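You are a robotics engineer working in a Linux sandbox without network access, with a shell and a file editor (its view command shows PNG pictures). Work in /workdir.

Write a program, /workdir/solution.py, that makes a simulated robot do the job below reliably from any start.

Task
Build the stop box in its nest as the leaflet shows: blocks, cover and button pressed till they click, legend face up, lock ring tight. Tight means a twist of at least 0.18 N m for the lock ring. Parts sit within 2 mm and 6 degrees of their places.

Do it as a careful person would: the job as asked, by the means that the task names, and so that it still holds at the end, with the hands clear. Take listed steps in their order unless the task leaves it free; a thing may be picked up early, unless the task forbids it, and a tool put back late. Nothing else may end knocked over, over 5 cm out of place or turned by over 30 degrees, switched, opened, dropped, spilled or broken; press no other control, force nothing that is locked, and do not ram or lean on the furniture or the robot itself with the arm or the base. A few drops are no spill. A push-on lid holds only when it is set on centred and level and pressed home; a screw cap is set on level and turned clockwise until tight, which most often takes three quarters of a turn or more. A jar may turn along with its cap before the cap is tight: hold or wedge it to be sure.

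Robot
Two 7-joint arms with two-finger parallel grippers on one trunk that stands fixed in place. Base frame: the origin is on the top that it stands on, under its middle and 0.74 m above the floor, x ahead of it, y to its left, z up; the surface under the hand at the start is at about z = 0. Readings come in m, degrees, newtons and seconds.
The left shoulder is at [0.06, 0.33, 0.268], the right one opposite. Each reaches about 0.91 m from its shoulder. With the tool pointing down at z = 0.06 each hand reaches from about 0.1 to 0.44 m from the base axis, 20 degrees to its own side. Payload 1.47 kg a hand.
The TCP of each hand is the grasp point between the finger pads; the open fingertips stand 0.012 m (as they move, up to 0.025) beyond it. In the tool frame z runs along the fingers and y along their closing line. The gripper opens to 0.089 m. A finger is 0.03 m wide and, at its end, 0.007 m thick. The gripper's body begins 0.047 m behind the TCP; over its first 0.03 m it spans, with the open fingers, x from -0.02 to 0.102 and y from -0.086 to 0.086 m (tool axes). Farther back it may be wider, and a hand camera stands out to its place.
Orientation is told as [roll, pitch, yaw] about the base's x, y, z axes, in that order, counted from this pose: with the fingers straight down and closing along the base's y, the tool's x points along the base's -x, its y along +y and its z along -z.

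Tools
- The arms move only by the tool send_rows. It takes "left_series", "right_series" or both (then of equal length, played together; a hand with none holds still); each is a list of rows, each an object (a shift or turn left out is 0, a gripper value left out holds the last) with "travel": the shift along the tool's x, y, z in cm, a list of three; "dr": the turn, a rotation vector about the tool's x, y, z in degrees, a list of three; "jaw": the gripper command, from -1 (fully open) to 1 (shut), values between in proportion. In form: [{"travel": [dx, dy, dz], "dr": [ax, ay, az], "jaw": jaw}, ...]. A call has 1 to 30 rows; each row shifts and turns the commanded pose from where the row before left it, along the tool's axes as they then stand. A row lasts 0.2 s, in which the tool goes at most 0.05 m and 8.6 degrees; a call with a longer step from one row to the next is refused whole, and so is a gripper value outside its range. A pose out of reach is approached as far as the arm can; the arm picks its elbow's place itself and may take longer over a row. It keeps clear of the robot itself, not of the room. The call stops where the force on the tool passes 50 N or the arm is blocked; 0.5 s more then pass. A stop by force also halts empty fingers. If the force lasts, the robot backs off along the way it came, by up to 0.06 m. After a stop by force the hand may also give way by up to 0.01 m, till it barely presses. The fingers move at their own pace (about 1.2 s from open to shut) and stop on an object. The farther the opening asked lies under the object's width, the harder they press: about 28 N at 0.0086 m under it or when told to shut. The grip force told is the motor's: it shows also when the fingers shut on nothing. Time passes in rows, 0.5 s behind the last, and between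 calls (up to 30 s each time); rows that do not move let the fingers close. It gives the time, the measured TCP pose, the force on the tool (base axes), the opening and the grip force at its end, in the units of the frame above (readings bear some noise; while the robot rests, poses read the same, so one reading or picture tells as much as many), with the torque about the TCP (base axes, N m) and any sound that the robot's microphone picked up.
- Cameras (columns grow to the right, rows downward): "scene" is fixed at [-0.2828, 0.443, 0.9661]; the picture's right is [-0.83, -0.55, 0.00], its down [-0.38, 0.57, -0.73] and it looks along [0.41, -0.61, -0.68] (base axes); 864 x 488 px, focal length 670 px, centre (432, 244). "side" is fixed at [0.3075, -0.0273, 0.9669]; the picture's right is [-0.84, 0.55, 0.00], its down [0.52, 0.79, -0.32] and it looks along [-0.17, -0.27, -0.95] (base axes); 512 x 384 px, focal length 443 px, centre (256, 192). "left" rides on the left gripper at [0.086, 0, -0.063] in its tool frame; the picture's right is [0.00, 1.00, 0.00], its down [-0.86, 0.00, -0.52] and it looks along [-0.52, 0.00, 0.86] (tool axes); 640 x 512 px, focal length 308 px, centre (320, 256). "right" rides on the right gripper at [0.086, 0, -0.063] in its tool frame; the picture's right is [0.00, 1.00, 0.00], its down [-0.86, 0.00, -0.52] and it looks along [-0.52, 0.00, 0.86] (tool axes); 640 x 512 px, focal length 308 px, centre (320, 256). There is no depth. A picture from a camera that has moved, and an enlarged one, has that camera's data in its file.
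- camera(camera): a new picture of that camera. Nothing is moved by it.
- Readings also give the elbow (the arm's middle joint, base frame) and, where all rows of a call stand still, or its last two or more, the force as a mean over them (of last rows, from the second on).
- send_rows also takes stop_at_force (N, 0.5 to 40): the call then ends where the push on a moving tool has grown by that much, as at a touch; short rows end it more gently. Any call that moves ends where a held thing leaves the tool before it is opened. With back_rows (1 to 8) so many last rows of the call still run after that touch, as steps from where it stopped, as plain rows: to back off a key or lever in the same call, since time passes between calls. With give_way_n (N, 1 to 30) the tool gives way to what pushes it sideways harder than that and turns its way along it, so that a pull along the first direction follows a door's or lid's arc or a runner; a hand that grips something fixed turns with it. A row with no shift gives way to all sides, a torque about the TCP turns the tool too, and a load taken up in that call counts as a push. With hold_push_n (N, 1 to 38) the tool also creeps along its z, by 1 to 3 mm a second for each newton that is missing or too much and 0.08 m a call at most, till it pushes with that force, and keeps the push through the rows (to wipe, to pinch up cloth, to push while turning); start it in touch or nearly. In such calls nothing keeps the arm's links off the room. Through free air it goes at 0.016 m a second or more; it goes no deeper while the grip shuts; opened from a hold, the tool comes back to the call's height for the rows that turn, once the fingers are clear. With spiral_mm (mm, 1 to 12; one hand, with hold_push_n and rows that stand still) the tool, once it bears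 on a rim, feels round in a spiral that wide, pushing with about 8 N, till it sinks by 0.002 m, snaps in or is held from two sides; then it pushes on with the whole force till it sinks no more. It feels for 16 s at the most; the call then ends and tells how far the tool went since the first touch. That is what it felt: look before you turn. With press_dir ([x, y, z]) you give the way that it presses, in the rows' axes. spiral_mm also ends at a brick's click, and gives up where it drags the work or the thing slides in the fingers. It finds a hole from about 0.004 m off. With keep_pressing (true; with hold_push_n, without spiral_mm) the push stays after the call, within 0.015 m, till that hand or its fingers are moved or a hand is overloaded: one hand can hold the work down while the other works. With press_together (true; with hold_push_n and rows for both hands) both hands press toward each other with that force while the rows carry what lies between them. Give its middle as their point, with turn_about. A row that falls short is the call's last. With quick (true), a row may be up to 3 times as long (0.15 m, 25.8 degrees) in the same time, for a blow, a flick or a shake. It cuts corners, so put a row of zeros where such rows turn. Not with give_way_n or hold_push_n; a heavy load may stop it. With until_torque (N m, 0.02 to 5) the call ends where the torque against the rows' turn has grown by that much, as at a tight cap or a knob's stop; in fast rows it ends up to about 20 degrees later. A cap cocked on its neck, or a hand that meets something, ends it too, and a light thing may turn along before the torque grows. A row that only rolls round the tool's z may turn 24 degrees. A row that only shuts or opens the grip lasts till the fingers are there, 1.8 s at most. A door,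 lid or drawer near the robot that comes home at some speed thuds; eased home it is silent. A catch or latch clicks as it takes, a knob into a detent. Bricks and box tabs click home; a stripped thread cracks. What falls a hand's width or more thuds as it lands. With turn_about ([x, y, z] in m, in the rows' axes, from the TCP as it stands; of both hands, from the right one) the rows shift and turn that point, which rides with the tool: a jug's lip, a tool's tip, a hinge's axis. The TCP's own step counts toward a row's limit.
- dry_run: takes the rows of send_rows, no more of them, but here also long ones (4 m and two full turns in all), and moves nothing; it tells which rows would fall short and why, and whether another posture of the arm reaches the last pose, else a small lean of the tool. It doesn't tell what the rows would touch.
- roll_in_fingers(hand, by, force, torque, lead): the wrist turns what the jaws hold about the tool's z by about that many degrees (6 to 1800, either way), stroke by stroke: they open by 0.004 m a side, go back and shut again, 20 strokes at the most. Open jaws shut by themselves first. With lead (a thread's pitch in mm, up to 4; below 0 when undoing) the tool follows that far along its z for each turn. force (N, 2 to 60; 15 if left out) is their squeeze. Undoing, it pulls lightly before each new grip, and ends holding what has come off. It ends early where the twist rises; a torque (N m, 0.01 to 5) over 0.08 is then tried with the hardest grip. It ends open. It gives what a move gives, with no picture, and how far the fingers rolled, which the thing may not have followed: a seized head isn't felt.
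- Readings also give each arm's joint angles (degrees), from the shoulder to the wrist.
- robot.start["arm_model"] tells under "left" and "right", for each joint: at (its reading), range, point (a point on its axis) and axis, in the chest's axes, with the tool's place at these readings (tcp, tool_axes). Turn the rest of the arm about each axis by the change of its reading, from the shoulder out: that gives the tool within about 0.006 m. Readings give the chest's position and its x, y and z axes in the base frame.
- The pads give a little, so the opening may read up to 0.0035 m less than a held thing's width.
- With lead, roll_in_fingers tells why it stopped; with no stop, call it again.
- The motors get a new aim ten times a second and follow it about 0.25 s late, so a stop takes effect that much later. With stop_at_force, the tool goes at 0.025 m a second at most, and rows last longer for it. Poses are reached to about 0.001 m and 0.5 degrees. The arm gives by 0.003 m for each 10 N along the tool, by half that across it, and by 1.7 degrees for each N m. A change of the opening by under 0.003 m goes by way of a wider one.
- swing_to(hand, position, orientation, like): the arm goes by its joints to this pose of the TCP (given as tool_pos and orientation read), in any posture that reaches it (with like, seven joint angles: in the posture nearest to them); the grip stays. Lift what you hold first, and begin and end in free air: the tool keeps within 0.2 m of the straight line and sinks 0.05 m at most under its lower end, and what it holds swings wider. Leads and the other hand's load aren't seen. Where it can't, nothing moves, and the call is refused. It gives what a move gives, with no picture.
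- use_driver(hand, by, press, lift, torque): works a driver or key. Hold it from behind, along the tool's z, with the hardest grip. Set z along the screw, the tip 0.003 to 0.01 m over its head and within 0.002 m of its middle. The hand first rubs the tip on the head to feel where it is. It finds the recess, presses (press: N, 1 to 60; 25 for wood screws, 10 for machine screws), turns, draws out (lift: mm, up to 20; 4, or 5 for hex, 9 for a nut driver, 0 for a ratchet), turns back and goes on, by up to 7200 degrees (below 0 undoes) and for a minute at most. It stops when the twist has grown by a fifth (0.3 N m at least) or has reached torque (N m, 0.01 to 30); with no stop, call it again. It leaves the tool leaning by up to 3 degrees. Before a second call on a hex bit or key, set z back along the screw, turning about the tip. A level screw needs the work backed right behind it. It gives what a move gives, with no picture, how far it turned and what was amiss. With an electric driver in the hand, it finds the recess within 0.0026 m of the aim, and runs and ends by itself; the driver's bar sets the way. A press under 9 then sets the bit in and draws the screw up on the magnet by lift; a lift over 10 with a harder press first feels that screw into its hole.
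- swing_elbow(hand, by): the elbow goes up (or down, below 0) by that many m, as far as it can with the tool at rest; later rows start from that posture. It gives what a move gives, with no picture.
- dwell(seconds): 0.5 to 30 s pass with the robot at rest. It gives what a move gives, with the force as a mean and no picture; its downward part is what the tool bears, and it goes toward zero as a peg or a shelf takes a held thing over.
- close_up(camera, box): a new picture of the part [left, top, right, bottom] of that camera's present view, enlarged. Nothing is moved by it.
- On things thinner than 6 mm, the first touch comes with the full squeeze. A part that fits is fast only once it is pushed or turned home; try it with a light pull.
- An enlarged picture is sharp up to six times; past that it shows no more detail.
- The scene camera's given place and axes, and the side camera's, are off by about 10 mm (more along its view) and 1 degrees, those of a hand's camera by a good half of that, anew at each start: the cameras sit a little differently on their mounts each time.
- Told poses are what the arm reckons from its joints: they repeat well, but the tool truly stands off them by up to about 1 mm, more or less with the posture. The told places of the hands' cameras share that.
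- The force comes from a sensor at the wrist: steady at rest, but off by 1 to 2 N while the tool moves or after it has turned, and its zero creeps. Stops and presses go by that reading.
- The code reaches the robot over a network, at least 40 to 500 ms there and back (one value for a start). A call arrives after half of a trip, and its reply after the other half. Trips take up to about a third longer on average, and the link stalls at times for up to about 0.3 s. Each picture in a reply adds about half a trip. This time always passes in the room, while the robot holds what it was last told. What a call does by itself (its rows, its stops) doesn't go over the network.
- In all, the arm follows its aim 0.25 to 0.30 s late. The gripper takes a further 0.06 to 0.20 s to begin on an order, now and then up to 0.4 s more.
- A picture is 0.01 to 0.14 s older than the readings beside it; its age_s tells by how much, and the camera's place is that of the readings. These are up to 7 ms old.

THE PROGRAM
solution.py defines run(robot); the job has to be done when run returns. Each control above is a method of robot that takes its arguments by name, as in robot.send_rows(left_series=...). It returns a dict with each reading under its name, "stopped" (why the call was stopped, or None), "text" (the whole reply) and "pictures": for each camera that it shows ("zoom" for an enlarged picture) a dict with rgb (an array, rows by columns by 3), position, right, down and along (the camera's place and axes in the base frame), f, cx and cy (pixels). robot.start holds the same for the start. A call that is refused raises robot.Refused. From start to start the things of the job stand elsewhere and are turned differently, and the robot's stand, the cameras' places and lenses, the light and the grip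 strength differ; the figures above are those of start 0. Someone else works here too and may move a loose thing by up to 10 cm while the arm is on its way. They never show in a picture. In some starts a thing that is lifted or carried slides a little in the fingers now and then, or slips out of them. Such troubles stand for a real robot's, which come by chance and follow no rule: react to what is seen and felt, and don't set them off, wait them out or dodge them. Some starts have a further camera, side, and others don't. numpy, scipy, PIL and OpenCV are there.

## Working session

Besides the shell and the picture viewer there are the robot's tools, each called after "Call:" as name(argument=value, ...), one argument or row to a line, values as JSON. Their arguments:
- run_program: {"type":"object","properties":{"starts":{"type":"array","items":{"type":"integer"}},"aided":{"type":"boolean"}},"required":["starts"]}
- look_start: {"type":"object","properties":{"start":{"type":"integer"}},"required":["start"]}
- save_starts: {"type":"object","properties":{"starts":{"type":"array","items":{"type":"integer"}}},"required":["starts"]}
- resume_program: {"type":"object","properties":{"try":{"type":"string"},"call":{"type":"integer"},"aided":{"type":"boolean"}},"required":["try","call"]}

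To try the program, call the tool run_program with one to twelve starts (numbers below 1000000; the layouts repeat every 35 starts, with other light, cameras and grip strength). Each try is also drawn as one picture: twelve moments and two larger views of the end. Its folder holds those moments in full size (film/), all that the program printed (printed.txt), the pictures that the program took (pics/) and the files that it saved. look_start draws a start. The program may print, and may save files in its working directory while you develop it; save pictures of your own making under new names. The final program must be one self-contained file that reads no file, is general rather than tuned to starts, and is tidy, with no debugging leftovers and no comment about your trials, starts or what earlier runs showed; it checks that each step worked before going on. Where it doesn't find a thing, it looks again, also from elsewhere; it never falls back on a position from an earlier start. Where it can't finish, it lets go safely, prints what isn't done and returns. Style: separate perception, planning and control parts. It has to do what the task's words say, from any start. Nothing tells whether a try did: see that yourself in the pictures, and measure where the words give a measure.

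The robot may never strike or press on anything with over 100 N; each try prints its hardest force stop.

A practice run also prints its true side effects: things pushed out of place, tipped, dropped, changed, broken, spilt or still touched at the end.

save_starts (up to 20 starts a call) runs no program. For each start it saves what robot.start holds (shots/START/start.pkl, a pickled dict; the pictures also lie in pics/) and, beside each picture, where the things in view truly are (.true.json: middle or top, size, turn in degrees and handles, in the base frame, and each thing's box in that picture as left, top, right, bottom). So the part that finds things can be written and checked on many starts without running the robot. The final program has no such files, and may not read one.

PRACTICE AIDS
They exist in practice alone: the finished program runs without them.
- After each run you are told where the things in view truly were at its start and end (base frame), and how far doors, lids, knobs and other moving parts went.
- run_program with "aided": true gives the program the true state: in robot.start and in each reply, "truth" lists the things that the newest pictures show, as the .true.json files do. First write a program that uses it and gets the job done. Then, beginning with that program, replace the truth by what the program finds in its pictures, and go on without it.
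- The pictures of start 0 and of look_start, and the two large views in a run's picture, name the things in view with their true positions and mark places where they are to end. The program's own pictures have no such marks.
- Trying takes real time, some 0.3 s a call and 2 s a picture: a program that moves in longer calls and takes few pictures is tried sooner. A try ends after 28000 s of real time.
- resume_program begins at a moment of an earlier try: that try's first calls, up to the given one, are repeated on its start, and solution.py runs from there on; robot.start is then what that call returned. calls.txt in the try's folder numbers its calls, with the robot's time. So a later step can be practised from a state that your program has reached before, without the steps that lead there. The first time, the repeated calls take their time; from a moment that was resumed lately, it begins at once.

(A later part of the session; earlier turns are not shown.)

```bash
cd /workdir; cat src/36_measure.py src/40_chain.py src/45_plan.py src/50_arm.py
```

```text
# ======================================================================================
# Perception: exact poses from close views
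# ======================================================================================

def calibrate(camera, nest, near, far):
    """Finds how the camera sits on the hand, from views of the nest with the hand turned both ways.

    Returns the pose of the nest, with x toward the slot of the base, and the share of edges met.
    """
    def mount(values):
        return CAMERA_MOUNT @ motion(values[:6])

    def plate(values):
        return nest @ shift(*values[6:8]) @ turn(z=values[8])

    def base(values):
        return plate(values) @ shift(*values[9:11]) @ turn(z=values[11])

    def sights(views, solid, place, channels, **options):
        return [Sight(view, solid, lambda values, tool=view.tool: inverse(tool @ mount(values)) @ place(values),
                      channels, **options) for view in views]

    spread, values = (5, 5, 8, 0.5, 0.5, 0.5, 15, 15, 5, 0.5, 0.5, 0.5), None
    outlines = sights(near, NEST, plate, HUE) + sights(far, NEST, plate, HUE, slack=2.0)
    for reach in (15, 12, 10, 8, 6, 4, 3, 2, 1.2, 1, 0.7, 0.5, 0.5):
        rims = sights(near, RIM, base, BRIGHTNESS) if reach < 1.5 else []
        values, shares = fit_edges(outlines + rims, spread, [reach], values)
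        camera.mount = mount(values)

    def slot_edges(pose):
        seen = [(view, view.edges(SLOT, pose)) for view in near]
        return sum(np.minimum(edge_strengths(view, edges, np.arange(-2, 2.1, 0.5), BRIGHTNESS).max(1), 15).sum()
                   for view, edges in seen if len(edges.points))

    side = max((turn(z=angle) for angle in (0, 90, 180, 270)), key=lambda side: slot_edges(base(values) @ side))
    camera.debug = values, sorted(slot_edges(base(values) @ turn(z=a)) for a in (0, 90, 180, 270))  #D
    return plate(values) @ side, np.mean(shares[:len(near)])


FIXED = 0.01


def fit_pose(view, kind, pose, spread, reaches, frame=None, screens=()):
    """Moves a thing till its edges fit a view; returns the share of them that were met, and its pose.

    spread is how far it is expected to shift along the axes of a frame and to turn about them.
    """
    frame = shift(*moved(pose, kind.solid.middle)) if frame is None else frame
    back, rest = inverse(view.pose) @ frame, inverse(frame) @ pose
    sight = Sight(view, kind.solid, lambda values: back @ motion(values) @ rest, kind.channels, screens)
    values, shares = fit_edges([sight], spread, reaches)
    note("fit", kind.name, values, round(shares[0], 2))  #D
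    return shares[0], frame @ motion(values) @ rest


def measure_on_table(view, thing):
    """The exact pose of a thing that lies about where it was last seen, or None if it does not."""
    kind = thing.kind
    score, pose = settle([view], kind, thing.pose)
    note("settle", kind.name, round(score, 2), pose[:2, 3] - thing.pose[:2, 3])  #D
    if score < LEAST_MATCH:
        return None
    middle = shift(*moved(pose, kind.solid.middle))
    starts = [pose] + [middle @ turn(z=180) @ inverse(middle) @ pose] * (kind.period == 360)
    spread = (4, 4, FIXED, FIXED, FIXED, 12 if kind.period else FIXED)
    share, pose = max((fit_pose(view, kind, start, spread, (3, 2, 1.2, 0.7, 0.5)) for start in starts),
                      key=lambda pair: pair[0])
    return pose if share > 0.4 else None


def measure_in_hand(view, kind, held):
    """The pose of a held part in the tool's frame; it may have slid and swung between the pads."""
    pads = view.tool @ shift(z=fingertip(view.gap) - 6)
    share, pose = fit_pose(view, kind, view.tool @ held, (2, 0.4, 2, 0.4, 1, 0.4), (2, 1.2, 0.7, 0.4), pads)
    if share < 0.7:
        wider = fit_pose(view, kind, view.tool @ held, (6, 0.4, 6, 0.4, 10, 0.4), (8, 6, 4, 3, 2, 1.2, 0.7, 0.4), pads)
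        share, pose = wider if wider[0] > share + 0.1 else (share, pose)
    return inverse(view.tool) @ pose if share > 0.35 else None


def measure_box(view, landmark, screens):
    """The pose of the box, which has a little play in its nest, from the edges of its rim or its cover."""
    spread = (0.8, 0.8, FIXED, FIXED, FIXED, 0.6)
    share, pose = fit_pose(view, landmark.kind, landmark.pose, spread, (1.2, 0.7, 0.4), screens=screens)
    return pose if share > 0.35 else landmark.pose


def sits_there(view, thing):
    """Whether a view shows a part within 2 mm of its place."""
    spread = (2, 2, 2, FIXED, FIXED, 2 if thing.kind.period else FIXED)
    share, pose = fit_pose(view, thing.kind, thing.pose, spread, (2, 1.2, 0.7, 0.4))
    return share > 0.35 and distance(pose, thing.pose) < 2



# ======================================================================================
# Planning: postures, grasps and routes
# ======================================================================================

ROUTE_HEIGHTS = (150, 200, 260, 330, 400)


class Chain:
    """The seven joints of an arm."""

    def __init__(self, model, chest):
        self.rest = np.array(model["at"])
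        self.limits = np.array(model["range"]) + (3, -3)
        self.points = moved(chest, np.multiply(model["point"], 1000))
        self.axes = np.array(model["axis"]) @ chest[:3, :3].T
        self.axes /= np.linalg.norm(self.axes, axis=1, keepdims=True)
        tool = shift(*np.multiply(model["tcp"], 1000))
        tool[:3, :3] = Rotation.from_matrix(np.transpose(model["tool_axes"])).as_matrix()
        self.tool = chest @ tool
        self.foot = self.points[0, :2]

    def forward(self, joints):
        """The tool's pose, and a point on each joint's axis with its direction."""
        frame, points, axes = np.eye(4), [], []
        for point, axis, angle in zip(self.points, self.axes, joints - self.rest):
            points.append(moved(frame, point))
            axes.append(frame[:3, :3] @ axis)
            step = turn(*axis * angle)
            step[:3, 3] = point - step[:3, :3] @ point
            frame = frame @ step
        return frame @ self.tool, np.array(points), np.array(axes)

    def bearing(self, pose):
        x, y = pose[:2, 3] - self.foot
        return np.degrees(np.arctan2(y, x))

    def posture(self, goal):
        """The joint angles for a pose, or None. The elbow is on top, and leans a little when tightly folded."""
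        sense, bearing = np.sign(self.axes[0, 2]), self.bearing(goal)
        joints = np.array([sense * bearing, 0, 0, 130, 0, 50, sense * wrap(bearing - heading(goal))])
        for _ in range(25):
            tool, points, axes = self.forward(joints)
            miss = np.r_[(goal[:3, 3] - tool[:3, 3]) / 4, tool[:3, :3] @ turn_between(tool, goal)]
            slopes = np.vstack([np.radians(np.cross(axes, tool[:3, 3] - points)).T / 4, axes.T])
            elbow = np.clip(165 - joints[3], -12, 0) - joints[2]
            step = np.linalg.lstsq(np.vstack([slopes, 0.01 * np.eye(7)[2]]), np.r_[miss, 0.01 * elbow], rcond=None)[0]
            before, joints = joints, np.clip(joints + step / max(1, np.abs(step).max() / 30), *self.limits.T)
            if np.abs(joints - before).max() < 0.05:
                break
        return joints if np.linalg.norm(miss) < 0.3 else None

    def reaches(self, goal):
        """Whether the arm can come down to a pose from above, with its links clear of the trunk.

        Near its foot it gains a little more by leaning its elbow.
        """
        outward = turn(z=self.bearing(goal))[:3, 0]
        if self.posture(goal) is None and self.posture(shift(*20 * outward) @ goal) is None:
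            return False
        above = self.posture(at_height(goal, ROUTE_HEIGHTS[0]))
        if above is None:
            return False
        joints = self.forward(above)[1]
        return np.linalg.norm(np.linspace(joints[:-1, :2], joints[1:, :2], 12), axis=2).min() > 88


STATIONS = [hand_at(x, y, 380, side, tilt) for x, y, side, tilt in (
    (380, -480, -25, -19), (300, -400, -10, -12), (360, -230, 0, 0), (250, -150, 45, -19), (400, -50, 35, -19),
    (340, 60, 20, 0))]
MORE_STATIONS = [hand_at(x, y, 380, side, tilt) for x, y, side, tilt in (
    (200, 120, 70, -19), (340, -520, -20, 0), (200, -520, -60, -19))]
PARKING = {"left": hand_at(290, 523, 380, 40), "right": hand_at(290, -523, 380, -40)}


def hand_boxes(opening, width=0, loaded=False):
    """The low and high corners of boxes that fill the hand's half of positive y, as it closes on a width."""
    tip, inner, outer = fingertip(width or opening), width / 2, opening / 2
    return np.array([((-15, inner, tip - 18), (15, outer + 7, tip)),
                     ((-17.5, inner, tip - 44), (17.5, outer + 13, tip - 18)),
                     ((-19, -40, -50), (19, outer + 26, tip - 44)),
                     ((-22, -60, -100), (22, max(outer + 42, 60), -47)),
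                     ((-42, -55, -330), (42, 55, -90)),
                     ((0, -22, -125), (104, 22, -55)),
                     ((100, -22, -125), (118, 22, -70))] + [((-36, -36, 0), (36, 36, 56))] * loaded, float)


def clearance(cloud, tool, boxes):
    """How far a cloud of points stays from the hand, up to 40; negative where it reaches in."""
    local = moved(inverse(tool), cloud)
    local[:, 1] = np.abs(local[:, 1])
    local = local[((local > boxes[:, 0].min(0) - 40) & (local < boxes[:, 1].max(0) + 40)).all(1), None]
    outside = np.maximum(boxes[:, 0] - local, local - boxes[:, 1])
    return np.min(np.linalg.norm(np.maximum(outside, 0), axis=2) + np.minimum(outside.max(2), 0), initial=40)


@dataclass(eq=False)
class Grasp:
    """Where a hand takes a part, whose pose is the one that the grip refers to."""
    side: str
    part: np.ndarray
    grip: Grip
    tool: np.ndarray
    final: bool  # whether the part can go from this grasp straight into the box

    def resembles(self, other):
        return self.side == other.side and distance(self.tool, other.tool) < 15 \
            and angle_between(self.tool, other.tool) < 12


class Planner:
    """Chooses grasps, free places on the table and routes among the things and the room."""

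    def __init__(self, chains):
        self.chains = chains
        self.room = Room([], [])
        self.fixed, self.loose = [], []

    def obstacles(self, without=None, around=None):
        cloud = np.vstack([self.room.cloud, *(thing.cloud for thing in self.fixed + self.loose if thing is not without)])
        return cloud if around is None else cloud[np.linalg.norm(cloud[:, :2] - around[:2], axis=1) < 260]

    def merit(self, side, tool, grip, cloud):
        """Room round the hand counts most, then a wrist that is not wound up."""
        wound = abs(wrap(self.chains[side].bearing(tool) - heading(tool)))
        room = clearance(cloud, tool, hand_boxes(grip.opening, grip.width))
        return min(room, 20) + 2 * min(room, 4) - 0.01 * wound - 0.3 * max(wound - 130, 0)

    def grasp(self, thing, earlier=None, barred=()):
        """The best grasp of a part, or None. One like the earlier one is preferred."""
        kind, cloud, options = thing.kind, self.obstacles(thing, thing.middle), []
        ways = [("right", grip, 0, True) for grip in kind.grips]
        ways += [(side, grip, tilt, False) for side in self.chains for grip in kind.spare_grips or kind.grips
                 for tilt in (0, 15, -15, 30, -30)]
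        for side, grip, tilt, final in ways:
            for part in kind.alike(thing.pose)[::1 if final or kind.period else 2]:
                grasp = Grasp(side, part, grip, part @ grip.tool(tilt), final)
                bonus = 16 * final - 0.25 * abs(tilt) - 20 * (side == "left") + 5 * bool(earlier and grasp.resembles(earlier))
                if not any(grasp.resembles(other) for other in barred):
                    options.append((self.merit(side, grasp.tool, grip, cloud) + bonus, grasp))
        options.sort(key=lambda option: -option[0])
        return next((grasp for _, grasp in options if self.chains[grasp.side].reaches(grasp.tool)), None)

    def free_place(self, side, load):
        """A pose on the open table at which a held part can be set down, and taken again by the right hand."""
        cloud = self.obstacles()
        spots = self.room.cells[::2, ::2].reshape(-1, 2)
        reach = np.linalg.norm(spots - self.chains["right"].foot, axis=1)
        spots = spots[(reach > 250) & (reach < 520) & (spots[:, 0] > 180)]
        room = np.minimum(cKDTree(cloud[:, :2]).query(spots)[0], cKDTree(cloud[cloud[:, 2] > 90, :2]).query(spots)[0] - 30)
        merits = np.minimum(room, 85) - 0.05 * np.linalg.norm(spots - load.origin[:2, 3], axis=1)
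        for spot in spots[np.argsort(-merits)[:200:5]]:
            near = self.obstacles(around=spot)
            poses = [shift(*spot) @ turn(z=angle) for angle in range(0, 360, 20)]
            for pose in sorted(poses, key=lambda pose: -self.merit(side, load.tool_for(pose), load.grip, near)):
                if self.chains[side].reaches(load.tool_for(pose)):
                    return pose
        return None

    def route(self, side, start, goal, gap, loaded):
        """The lowest height at which the hand swings clear from above one pose to above another."""
        chain, cloud, boxes = self.chains[side], self.obstacles(), hand_boxes(gap, loaded=loaded)
        for height in ROUTE_HEIGHTS:
            ends = [chain.posture(at_height(pose, max(height, pose[2, 3]))) for pose in (start, goal)]
            if ends[0] is not None and ends[1] is not None:
                tall = cloud[cloud[:, 2] > height - 110]
                steps = np.linspace(*ends, 2 + int(np.abs(ends[1] - ends[0]).max() / 4))
                rooms = [clearance(tall, chain.forward(joints)[0], boxes) for joints in steps]
                if min(rooms) >= min(25, max(min(rooms[0], rooms[-1]) - 2, 8)):
                    return height
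        return ROUTE_HEIGHTS[-1]


@dataclass
class Load:
    """A part in a hand: its pose in the tool's frame, and where it lay."""
    kind: Kind
    grip: Grip
    held: np.ndarray
    origin: np.ndarray

    def tool_for(self, pose):
        return pose @ inverse(self.held)


# ======================================================================================
# Control: one arm with its gripper and camera
# ======================================================================================

class Arm:
    """Speaks to the robot for one arm, and keeps track of the pose that it was last told."""

    def __init__(self, robot, side, readings):
        self.robot, self.side, self.readings = robot, side, readings
        chest = shift(*np.multiply(robot.start["chest position"], 1000))
        chest[:3, :3] = np.transpose(robot.start["chest axes"])
        self.chain = Chain(robot.start["arm_model"][side], chest)
        self.camera = Camera()
        self.aim = self.pose
        self.sounds = []

    def reading(self, name):
        return self.readings[f"{self.side}_{name}"]

    @property
    def pose(self):
        pose = shift(*np.multiply(self.reading("tool_pos"), 1000))
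        pose[:3, :3] = Rotation.from_euler("xyz", self.reading("orientation"), degrees=True).as_matrix()
        return pose @ POINT_DOWN

    @property
    def gap(self):
        return self.reading("finger_gap") * 1000

    @property
    def twist(self):
        """The torque that resists a clockwise turn, seen from above."""
        return self.reading("torque")[2]

    def call(self, control, **arguments):
        reply = getattr(self.robot, control)(**arguments)
        self.readings.update(reply)
        for heard in re.findall(r"^heard: (.*)", reply["text"], re.MULTILINE):
            self.sounds += heard.split(", ")
        log_call(self, control, arguments, reply)  #D
        return reply

    def send(self, rows, **options):
        return self.call("send_rows", **{f"{self.side}_series": rows}, **options)

    def rows(self, poses, step, swing):
        """Rows that lead from the aim through these poses, each within a step and a swing."""
        rows, here = [], self.aim
        for goal in poses:
            start = here
            count = int(np.ceil(max(distance(here, goal) / step, angle_between(here, goal) / swing, 1e-6)))
            for i in range(count):
                there = blend(start, goal, (i + 1) / count)
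                travel, rotation = moved(inverse(here), there[:3, 3]).round(1), turn_between(here, there).round(1)
                rows.append({"travel": (travel / 10).tolist(), "dr": rotation.tolist()})
                here = here @ shift(*travel) @ turn(*rotation)
        return rows

    def follow(self, *poses, step=25.0, swing=8.0, gap=None, **options):
        """Moves through poses in straight lines and tells whether the last one was reached."""
        rows = self.rows(poses, step, swing)
        if gap is not None:
            rows[0]["jaw"] = self.jaw(gap)
        return self.play(rows, **options) and self.arrived(poses[-1])

    def play(self, rows, **options):
        """Sends any number of rows and tells whether they ran to their end."""
        for first in range(0, len(rows), 30):
            if self.send(rows[first:first + 30], **options)["stopped"]:
                self.aim = self.pose
                return False
        for row in rows:
            self.aim = self.aim @ shift(*np.multiply(row["travel"], 10)) @ turn(*row["dr"])
        return True

    def roll(self, angle, swing, sink=0.0, **options):
        """Turns about the tool's axis, clockwise from above, by a swing to a row; tells whether it got there."""
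        row = {"travel": [0, 0, sink / 10], "dr": [0, 0, float(np.copysign(swing, angle))]}
        return self.play([row] * round(abs(angle) / swing), **options)

    def swing(self, pose):
        """Goes to a pose by the joints and tells whether it got there."""
        joints = self.chain.posture(pose)
        if joints is None:
            return False
        angles = Rotation.from_matrix((pose @ POINT_DOWN)[:3, :3]).as_euler("xyz", degrees=True)
        try:
            self.call("swing_to", hand=self.side, position=(pose[:3, 3] / 1000).tolist(),
                      orientation=angles.tolist(), like=joints.tolist())
        except self.robot.Refused as refusal:
            note("refused", refusal)  #D
            return False
        self.aim = pose
        return self.arrived(pose)

    def arrived(self, pose):
        there = distance(self.pose, pose) < 2.5 and angle_between(self.pose, pose) < 2
        if not there:
            self.aim = self.pose
        return there

    def can_follow(self, pose):
        reply = self.robot.dry_run(**{f"{self.side}_series": self.rows([pose], 1000, 170)})
        if "fall short" in reply["text"]: note(reply["text"])  #D
        return "fall short" not in reply["text"]

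    @staticmethod
    def jaw(gap):
        return float(np.clip(1 - 2 * gap / FULL_GAP, -1, 1))

    def set_gap(self, gap):
        self.send([{"jaw": self.jaw(gap)}])

    def look(self, around=None, radius=0.0):
        """A picture from the hand's camera: its whole view, or enlarged round a point."""
        if around is None:
            picture = self.call("camera", camera=self.side)["pictures"][self.side]
        else:
            picture = self.call("close_up", camera=self.side, box=self.frame(around, radius))["pictures"]["zoom"]
        left, _, right = np.linalg.svd(np.column_stack([picture[axis] for axis in ("right", "down", "along")]))
        tool = self.pose
        tool[:3, :3] = left @ right @ CAMERA_MOUNT[:3, :3].T
        log_view(self, picture, tool)  #D
        return View(picture, tool, self.gap, self.camera)

    def frame(self, point, radius):
        """The box of the camera's view that holds a ball."""
        told = self.robot.start["pictures"][self.side]
        size = np.array(told["rgb"].shape[1::-1])
        x, y, depth = moved(inverse(self.pose @ self.camera.mount), point)
        depth = max(depth, 30.0)
        half = np.minimum(size / size[1] * told["f"] * radius / depth, size / 2)
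        middle = np.clip((told["cx"] + told["f"] * x / depth, told["cy"] + told["f"] * y / depth), half, size - half)
        return [int(round(limit)) for limit in (*(middle - half), *(middle + half))]
```

```bash
cd /workdir; cat src/60_hands.py src/70_job.py
```

```text
# ======================================================================================
# Control: finding, taking and carrying parts
# ======================================================================================

class Unfinished(Exception):
    """The job cannot go on."""


class Mishap(Exception):
    """A step went wrong in a way that allows another try."""


class Hands:
    """Both arms, what is known of the table, and the part that is being carried."""
    HOVER = 55

    def __init__(self, robot):
        readings = dict(robot.start)
        self.arms = {side: Arm(robot, side, readings) for side in ("right", "left")}
        self.planner = Planner({side: arm.chain for side, arm in self.arms.items()})
        self.arm, self.load = self.arms["right"], None

    def start(self):
        for arm in self.arms.values():
            arm.follow(at_height(arm.aim, max(380, arm.aim[2, 3])), step=40)
        self.arm = self.arms["left"]
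        self.use("right")

    def use(self, side):
        """Parks the arm at work if the other one is to take over."""
        if self.arm.side != side:
            if not self.travel(PARKING[self.arm.side]):
                raise Unfinished(f"the {self.arm.side} arm did not get out of the way")
            self.arm = self.arms[side]

    def travel(self, goal, gap=None):
        """Rises, swings over and comes down to a pose; tells whether it got there."""
        arm = self.arm
        height = self.planner.route(arm.side, arm.aim, goal, max(arm.gap, gap or 0), self.load is not None)
        if arm.aim[2, 3] < height - 3:
            arm.follow(at_height(arm.aim, height))
        if gap is not None and abs(arm.gap - gap) > 2:
            arm.set_gap(gap)
        there = arm.swing(at_height(goal, max(height, goal[2, 3])))
        self.check_load()
        if there and goal[2, 3] < height:
            there = arm.can_follow(goal) and arm.follow(goal)
            self.check_load()
        return there

    def rise(self, by):
        self.arm.follow(shift(z=by) @ self.arm.aim, step=15)

    def views_from(self, stations):
        self.use("right")
        return [self.arm.look() for station in stations if self.travel(station, FULL_GAP)]

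    def survey(self, kinds):
        """Finds the nest and the parts and maps the room; returns the pose of the nest."""
        camera, planner = self.arm.camera, self.planner
        views = self.views_from(STATIONS)
        camera.learn_colours(views)
        nest = self.find_nest(views)
        if nest is None:
            views += self.views_from(MORE_STATIONS)
            nest = self.find_nest(views)
        if nest is None:
            raise Unfinished("the nest was not found")
        planner.fixed = [Thing(KINDS["nest"], nest)]
        planner.loose = find_things(views, kinds, planner.fixed)
        if len(planner.loose) < len(kinds):
            views += self.views_from(MORE_STATIONS)
            planner.loose = find_things(views, kinds, planner.fixed)
        planner.fixed += [Thing(KINDS["stand"], shift(*thing.pose[:2, 3]) @ turn(z=heading(nest)))
                          for thing in planner.loose if thing.pose[2, 3] > 10]
        planner.room = Room(views, planner.fixed + planner.loose)
        log_things(self)  #D
        return nest

    def find_nest(self, views):
        """Looks closely at what seems to be the nest, which also tells how the camera sits on the hand."""
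        arm = self.arm
        self.planner.room = Room(views, [])
        for _, nest in sorted(candidates(views, KINDS["nest"]), key=lambda pair: -pair[0]):
            arm.camera.mount, pose, near = CAMERA_MOUNT, nest.pose, []
            side = arm.chain.bearing(pose) + wrap(heading(pose) - arm.chain.bearing(pose), 90)
            for height, radius, sides in ((200, 85, (side - 90, side + 90)), (62, 70, (side + 90, side - 90))):
                for side_now in sides:
                    if self.travel(hand_at(*pose[:2, 3], height, side_now), FULL_GAP):
                        near.append(arm.look(moved(pose, (0, 0, 15)), radius))
                pose, share = calibrate(arm.camera, pose, near, views)
                note("calibrate", share, vec(pose), arm.camera.debug)  #D
                if share < 0.5 or len(near) < 2:
                    break
                self.planner.room = Room(views, [Thing(nest.kind, pose)])
            else:
                arm.camera.calibrated = True
                return pose
        return None

    def search(self, kind, near):
        """Looks for a part that is not where it was, first from the stations nearest to a pose."""
        known, views = self.planner.fixed + self.planner.loose, []
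        for station in sorted(STATIONS + MORE_STATIONS, key=lambda station: distance(station, near)):
            views += self.views_from([station])
            found = find_things(views, [kind], known) if len(views) > 1 else []
            if found:
                self.planner.loose += found
                log_things(self)  #D
                return found[0]
        raise Unfinished(f"the {kind.name} was not found")

    def inspect(self, thing):
        """Looks at a part from above. If it has gone, it is sought, and the result is False."""
        arm = self.arm
        view = arm.look(thing.middle, thing.kind.solid.radius + 22)
        if arm.camera.calibrated:
            pose = measure_on_table(view, thing)
        else:
            arm.camera.learn_colours([arm.look()])
            score, pose = settle([view], thing.kind, thing.pose)
            pose = thing.pose if score > LEAST_MATCH and distance(pose, thing.pose) < 15 else None
        if pose is None:
            self.planner.loose.remove(thing)
            self.search(thing.kind, thing.pose)
            return False
        thing.pose = pose
        log_truth(self, thing.kind, pose)  #D
        return True

    def fetch(self, kind):
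        """Takes a part upright into the right hand. One that lies awkwardly is first moved to the open table."""
        barred = []
        for _ in range(12):
            thing = next((thing for thing in self.planner.loose if thing.kind is kind), None) \
                or self.search(kind, self.arm.aim)
            grasp = self.approach(thing, barred)
            if grasp and self.take(thing, grasp):
                if grasp.final:
                    return self.load
                self.put_aside()
            elif grasp:
                barred.append(grasp)
        raise Unfinished(f"the {kind.name} could not be taken")

    def approach(self, thing, barred):
        """Brings a hand over a part and returns the grasp that suits it as seen from there, or None."""
        grasp = None
        for _ in range(8):
            earlier, grasp = grasp, self.planner.grasp(thing, grasp, barred)
            if grasp is None:
                raise Unfinished(f"the {thing.kind.name} is out of reach")
            if earlier and grasp.resembles(earlier):
                return grasp
            note("GRASP", thing.kind.name, grasp.side, vec(thing.pose), "tilt %.0f" % (180 - lean(grasp.tool)), grasp.grip.width, grasp.final)  #D
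            self.use(grasp.side)
            if not (self.travel(shift(z=self.HOVER) @ grasp.tool, grasp.grip.opening) and self.arm.can_follow(grasp.tool)):
                barred.append(grasp)
                grasp = None
            elif not self.inspect(thing):
                return None
        return grasp

    def take(self, thing, grasp):
        """Comes down on a part, grips and lifts it; tells whether the fingers found it."""
        arm, grip = self.arm, grasp.grip
        arm.follow(at_height(grasp.tool, arm.aim[2, 3]), gap=grip.opening)
        if arm.follow(grasp.tool, step=5, stop_at_force=5):
            arm.set_gap(0)
            if abs(arm.gap - grip.width) < 3.2:
                self.planner.loose.remove(thing)
                self.load = Load(thing.kind, grip, inverse(grasp.tool) @ grasp.part, grasp.part)
            else:
                arm.set_gap(grip.opening)
        self.rise(self.HOVER)
        self.check_load()
        return self.load is not None

    def check_load(self):
        if self.load and self.arm.gap < self.load.grip.width - 5:
            kind, self.load = self.load.kind, None
            note("SLIPPED", kind.name)  #D
            self.search(kind, self.arm.aim)
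            raise Mishap(f"the {kind.name} slipped out of the fingers")

    def release(self, gap):
        self.arm.set_gap(gap)
        self.load = None

    def put_aside(self):
        """Sets the carried part down on the open table."""
        arm, load = self.arm, self.load
        pose = self.planner.free_place(arm.side, load)
        if pose is None or not self.travel(shift(z=30) @ load.tool_for(pose)):
            raise Unfinished(f"there is no place to set the {load.kind.name} down")
        arm.follow(shift(z=12) @ load.tool_for(pose), step=5, stop_at_force=4)
        arm.follow(shift(z=-6) @ load.tool_for(pose), step=2, stop_at_force=3)
        self.check_load()
        self.release(load.grip.opening)
        self.planner.loose.insert(0, Thing(load.kind, pose))
        self.rise(self.HOVER)

    def withdraw(self):
        """Leaves the hands empty and clear of everything."""
        try:
            if self.load:
                self.put_aside()
        except (Unfinished, Mishap) as trouble:
            print(trouble)
        self.arm.follow(at_height(self.arm.aim, max(260, self.arm.aim[2, 3])))


# ======================================================================================
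# Control: the steps of the leaflet
# ======================================================================================

def round_about(*radii):
    """Offsets to try one after another: the middle, then rings round it."""
    return [(0, 0)] + [(radius * np.cos(angle), radius * np.sin(angle))
                       for radius in radii for angle in np.radians([0, 180, 60, 240, 120, 300])]


class Assembly:
    """Fits the parts one by one. Seats are poses in the frame of the box."""
    POCKETS = -16.2, 0, 16.2
    TIGHT = 0.25  # N m

    def __init__(self, hands, nest):
        self.hands, self.arm = hands, hands.arms["right"]
        self.box = nest
        self.landmark = Thing(KINDS["rim"], np.eye(4))
        self.clicks_due = 0
        self.presses = []

    def steps(self):
        """The parts in their order, each with what fits it."""
        blocks = [(name, partial(self.fit_block, pocket=pocket))
                  for name, pocket in zip(("red block", "green block", "red block"), self.POCKETS)]
        return blocks + [("gland", self.fit_gland), ("cover", self.fit_cover), ("legend", self.fit_legend),
                         ("ring", self.fit_ring), ("button", self.fit_button)]

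    def outward(self, kind, seat):
        """Of the seats that look alike, the one that turns the hand's camera away from the arm."""
        bearing = self.arm.chain.bearing(self.box)
        return min(kind.alike(seat), key=lambda seat: abs(wrap(heading(self.box @ seat) - bearing)))

    def aim_at(self, seat, clear):
        """Holds the part a clear height over its seat, and finds from a picture where the tool has to go."""
        hands, arm, load = self.hands, self.arm, self.hands.load
        if not hands.travel(shift(z=clear + 15) @ load.tool_for(self.box @ seat)):
            raise Mishap("the hand did not get over the box")
        arm.follow(shift(z=clear) @ load.tool_for(self.box @ seat), step=5, stop_at_force=4)
        hands.check_load()
        view = arm.look(moved(self.box @ seat, (0, 0, 0.5 * clear + load.kind.solid.middle[2])), 58)
        held = measure_in_hand(view, load.kind, load.held)
        if held is None:
            raise Mishap(f"the {load.kind.name} does not sit in the fingers as it should")
        load.held = held
        screens = [(thing.kind.solid, thing.pose) for thing in hands.planner.fixed if thing.kind.grips]
        screens = [screen for screen in screens if screen[0] is not self.landmark.kind.solid]
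        landmark = Thing(self.landmark.kind, self.box @ self.landmark.pose)
        self.box = measure_box(view, landmark, screens + [(load.kind.solid, view.tool @ held)]) @ inverse(self.landmark.pose)
        log_truth(hands, load.kind, view.tool @ held)  #D
        return load.tool_for(self.box @ seat)

    def insert(self, seat, clear, offsets, short_by, beyond=2.0):
        """Lowers the part onto its seat. Where it catches on an edge, it is tried a little beside."""
        arm, tool = self.arm, self.aim_at(seat, clear)
        for offset in offsets:
            goal = self.box @ shift(*offset) @ inverse(self.box) @ tool
            arm.follow(at_height(goal, arm.aim[2, 3]))
            arm.follow(shift(z=-beyond) @ goal, step=2, stop_at_force=3)
            self.hands.check_load()
            note("insert", offset, "short by %.1f" % (arm.pose[2, 3] - tool[2, 3]))  #D
            if arm.pose[2, 3] < tool[2, 3] + short_by:
                return
            self.hands.rise(3)
        raise Mishap(f"the {self.hands.load.kind.name} did not go in")

    def let_go(self, seat, gap, rise):
        kind = self.hands.load.kind
        self.hands.release(gap)
        self.hands.rise(rise)
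        self.hands.planner.fixed.append(Thing(kind, self.box @ seat))

    def check_last_part(self):
        thing = self.hands.planner.fixed[-1]
        view = self.arm.look(thing.middle, 50)
        log_truth(self.hands, thing.kind, thing.pose)  #D
        if not sits_there(view, thing):
            note("NOT SEATED", thing.kind.name)  #D

    def all_clicked(self):
        return self.arm.sounds.count("snap") - self.arm.sounds.count("pop") >= self.clicks_due

    def click_home(self, tips, gap):
        """Presses on the last part till it has clicked, and on earlier ones if one of them has sprung out."""
        self.clicks_due += 1
        self.presses.append((tips, gap))
        self.press_till_clicked()

    def press_till_clicked(self):
        for forces in ((2, 3, 3, 4, 4, 6, 8), (4, 8, 12, 16, 22)):
            for tips, gap in reversed(self.presses):
                if not self.all_clicked():
                    self.press(self.box @ tips @ shift(z=-fingertip(gap) - 1), gap, forces)
        if not self.all_clicked():
            raise Unfinished("a part does not click home")

    def press(self, touch, gap, forces):
        hands, arm, above = self.hands, self.arm, shift(z=10) @ touch
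        if distance(arm.aim, above) > 45 or angle_between(arm.aim, above) > 15:
            hands.travel(shift(z=25) @ touch, gap)
        arm.set_gap(gap)
        arm.follow(at_height(above, arm.aim[2, 3]), shift(z=5) @ touch, step=10)
        for force in forces:
            arm.follow(shift(z=-12) @ touch, step=1, stop_at_force=force)
            note("press", force, "at %.1f" % (arm.pose[2, 3] - touch[2, 3]))  #D
            if self.all_clicked():
                break
        hands.rise(30)

    def fit_block(self, kind, pocket):
        seat = shift(pocket, 0, 10)
        self.hands.fetch(kind)
        self.insert(seat, 48, round_about(0.8, 1.6), short_by=3)
        self.let_go(seat, 44, 22)
        self.click_home(seat @ hand_at(7, 0, 41, 0), 14)
        self.check_last_part()

    def fit_gland(self, kind):
        seat = shift(32.5, 0, 14.5)
        self.hands.fetch(kind)
        self.insert(seat, 44, round_about(0.6, 1.2, 1.8), short_by=2.5)
        self.let_go(seat, 38, 55)
        self.check_last_part()

    def fit_cover(self, kind):
        seat = self.outward(kind, shift(z=29))
        self.hands.fetch(kind)
        self.insert(seat, 30, round_about(0.8, 1.6), short_by=2.5)
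        self.let_go(seat, 84, 55)
        self.landmark, self.presses = Thing(kind, seat), []
        self.click_home(self.outward(kind, turn(z=45)) @ hand_at(0, 0, 62, 0), 62)
        self.check_last_part()

    def fit_legend(self, kind):
        load = self.hands.fetch(kind)
        seat = shift(z=62) @ turn(z=heading(load.origin) - heading(self.box))
        self.insert(seat, 34, round_about(0.8, 1.6), short_by=5)
        self.let_go(seat, 70, 55)
        self.check_last_part()

    def fit_ring(self, kind):
        seat = self.outward(kind, shift(z=74))
        self.hands.fetch(kind)
        self.insert(seat, 24, round_about(0.8, 1.6), short_by=1.5, beyond=4)
        self.let_go(at_height(seat, 65), 44, 30)
        self.screw_ring()
        self.press_till_clicked()
        self.check_last_part()

    def round_ring(self, height, wrist):
        """Brings the open fingers round the ring, with the wrist joint at about that angle."""
        tool = hand_at(*self.box[:2, 3], height + fingertip(33), self.arm.chain.bearing(self.box) - wrist)
        if not (self.hands.travel(shift(z=25) @ tool, 44) and self.arm.follow(tool, step=5, stop_at_force=5)):
            raise Unfinished("the fingers did not get round the ring")

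    def screw_ring(self):
        """Runs the ring down its thread in light strokes, then tightens it."""
        arm, height = self.arm, 77.0
        self.round_ring(height, -108)
        for stroke in range(16):
            start = arm.aim
            arm.set_gap(29)
            free = arm.roll(216, 24, sink=0.1, until_torque=0.08)
            height = max(height - 0.9, 68.5)
            arm.set_gap(44)
            if not free or stroke > 11:
                self.round_ring(height, 0)
                if self.tighten():
                    self.hands.rise(50)
                    return
                self.round_ring(height, -108)
            else:
                arm.roll(-216, 24)
                arm.follow(at_height(start, height + fingertip(33)))
        raise Unfinished("the lock ring did not get tight")

    def tighten(self):
        """Turns the ring slowly with the hardest grip; tells whether the twist rose enough."""
        arm = self.arm
        slack = arm.twist
        arm.set_gap(0)
        arm.roll(45, 1.5, until_torque=0.18)
        for _ in range(10):
            if not 0.1 < arm.twist - slack < self.TIGHT:
                break
            arm.roll(2, 1)
        twist = arm.twist
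        arm.set_gap(44)
        note("tighten", slack, twist, arm.twist)  #D
        return twist - (slack + arm.twist) / 2 > 0.21

    def fit_button(self, kind):
        seat = self.outward(kind, shift(z=78))
        self.hands.fetch(kind)
        self.insert(shift(z=4) @ seat, 22, round_about(0.7, 1.4), short_by=3, beyond=0)
        self.let_go(seat, 52, 30)
        self.click_home(seat @ hand_at(0, 0, 29, 0), 0)
        self.check_last_part()


def run(robot):
    hands = Hands(robot)
    left_to_do = ["red block", "green block", "red block", "gland", "cover", "legend", "ring", "button"]
    try:
        hands.start()
        assembly = Assembly(hands, hands.survey([KINDS[name] for name in left_to_do]))
        for name, fit in assembly.steps():
            for _ in range(5):
                try:
                    note("STEP", name)  #D
                    fit(KINDS[name])
                    break
                except Mishap as mishap:
                    print(mishap)
                    if hands.load:
                        hands.put_aside()
            else:
                raise Unfinished(f"the {name} could not be fitted")
            left_to_do.remove(name)
    except (Unfinished, Mishap) as trouble:
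        print(f"Stopped: {trouble}. Not done: {', '.join(left_to_do)}.")
    hands.withdraw()
```

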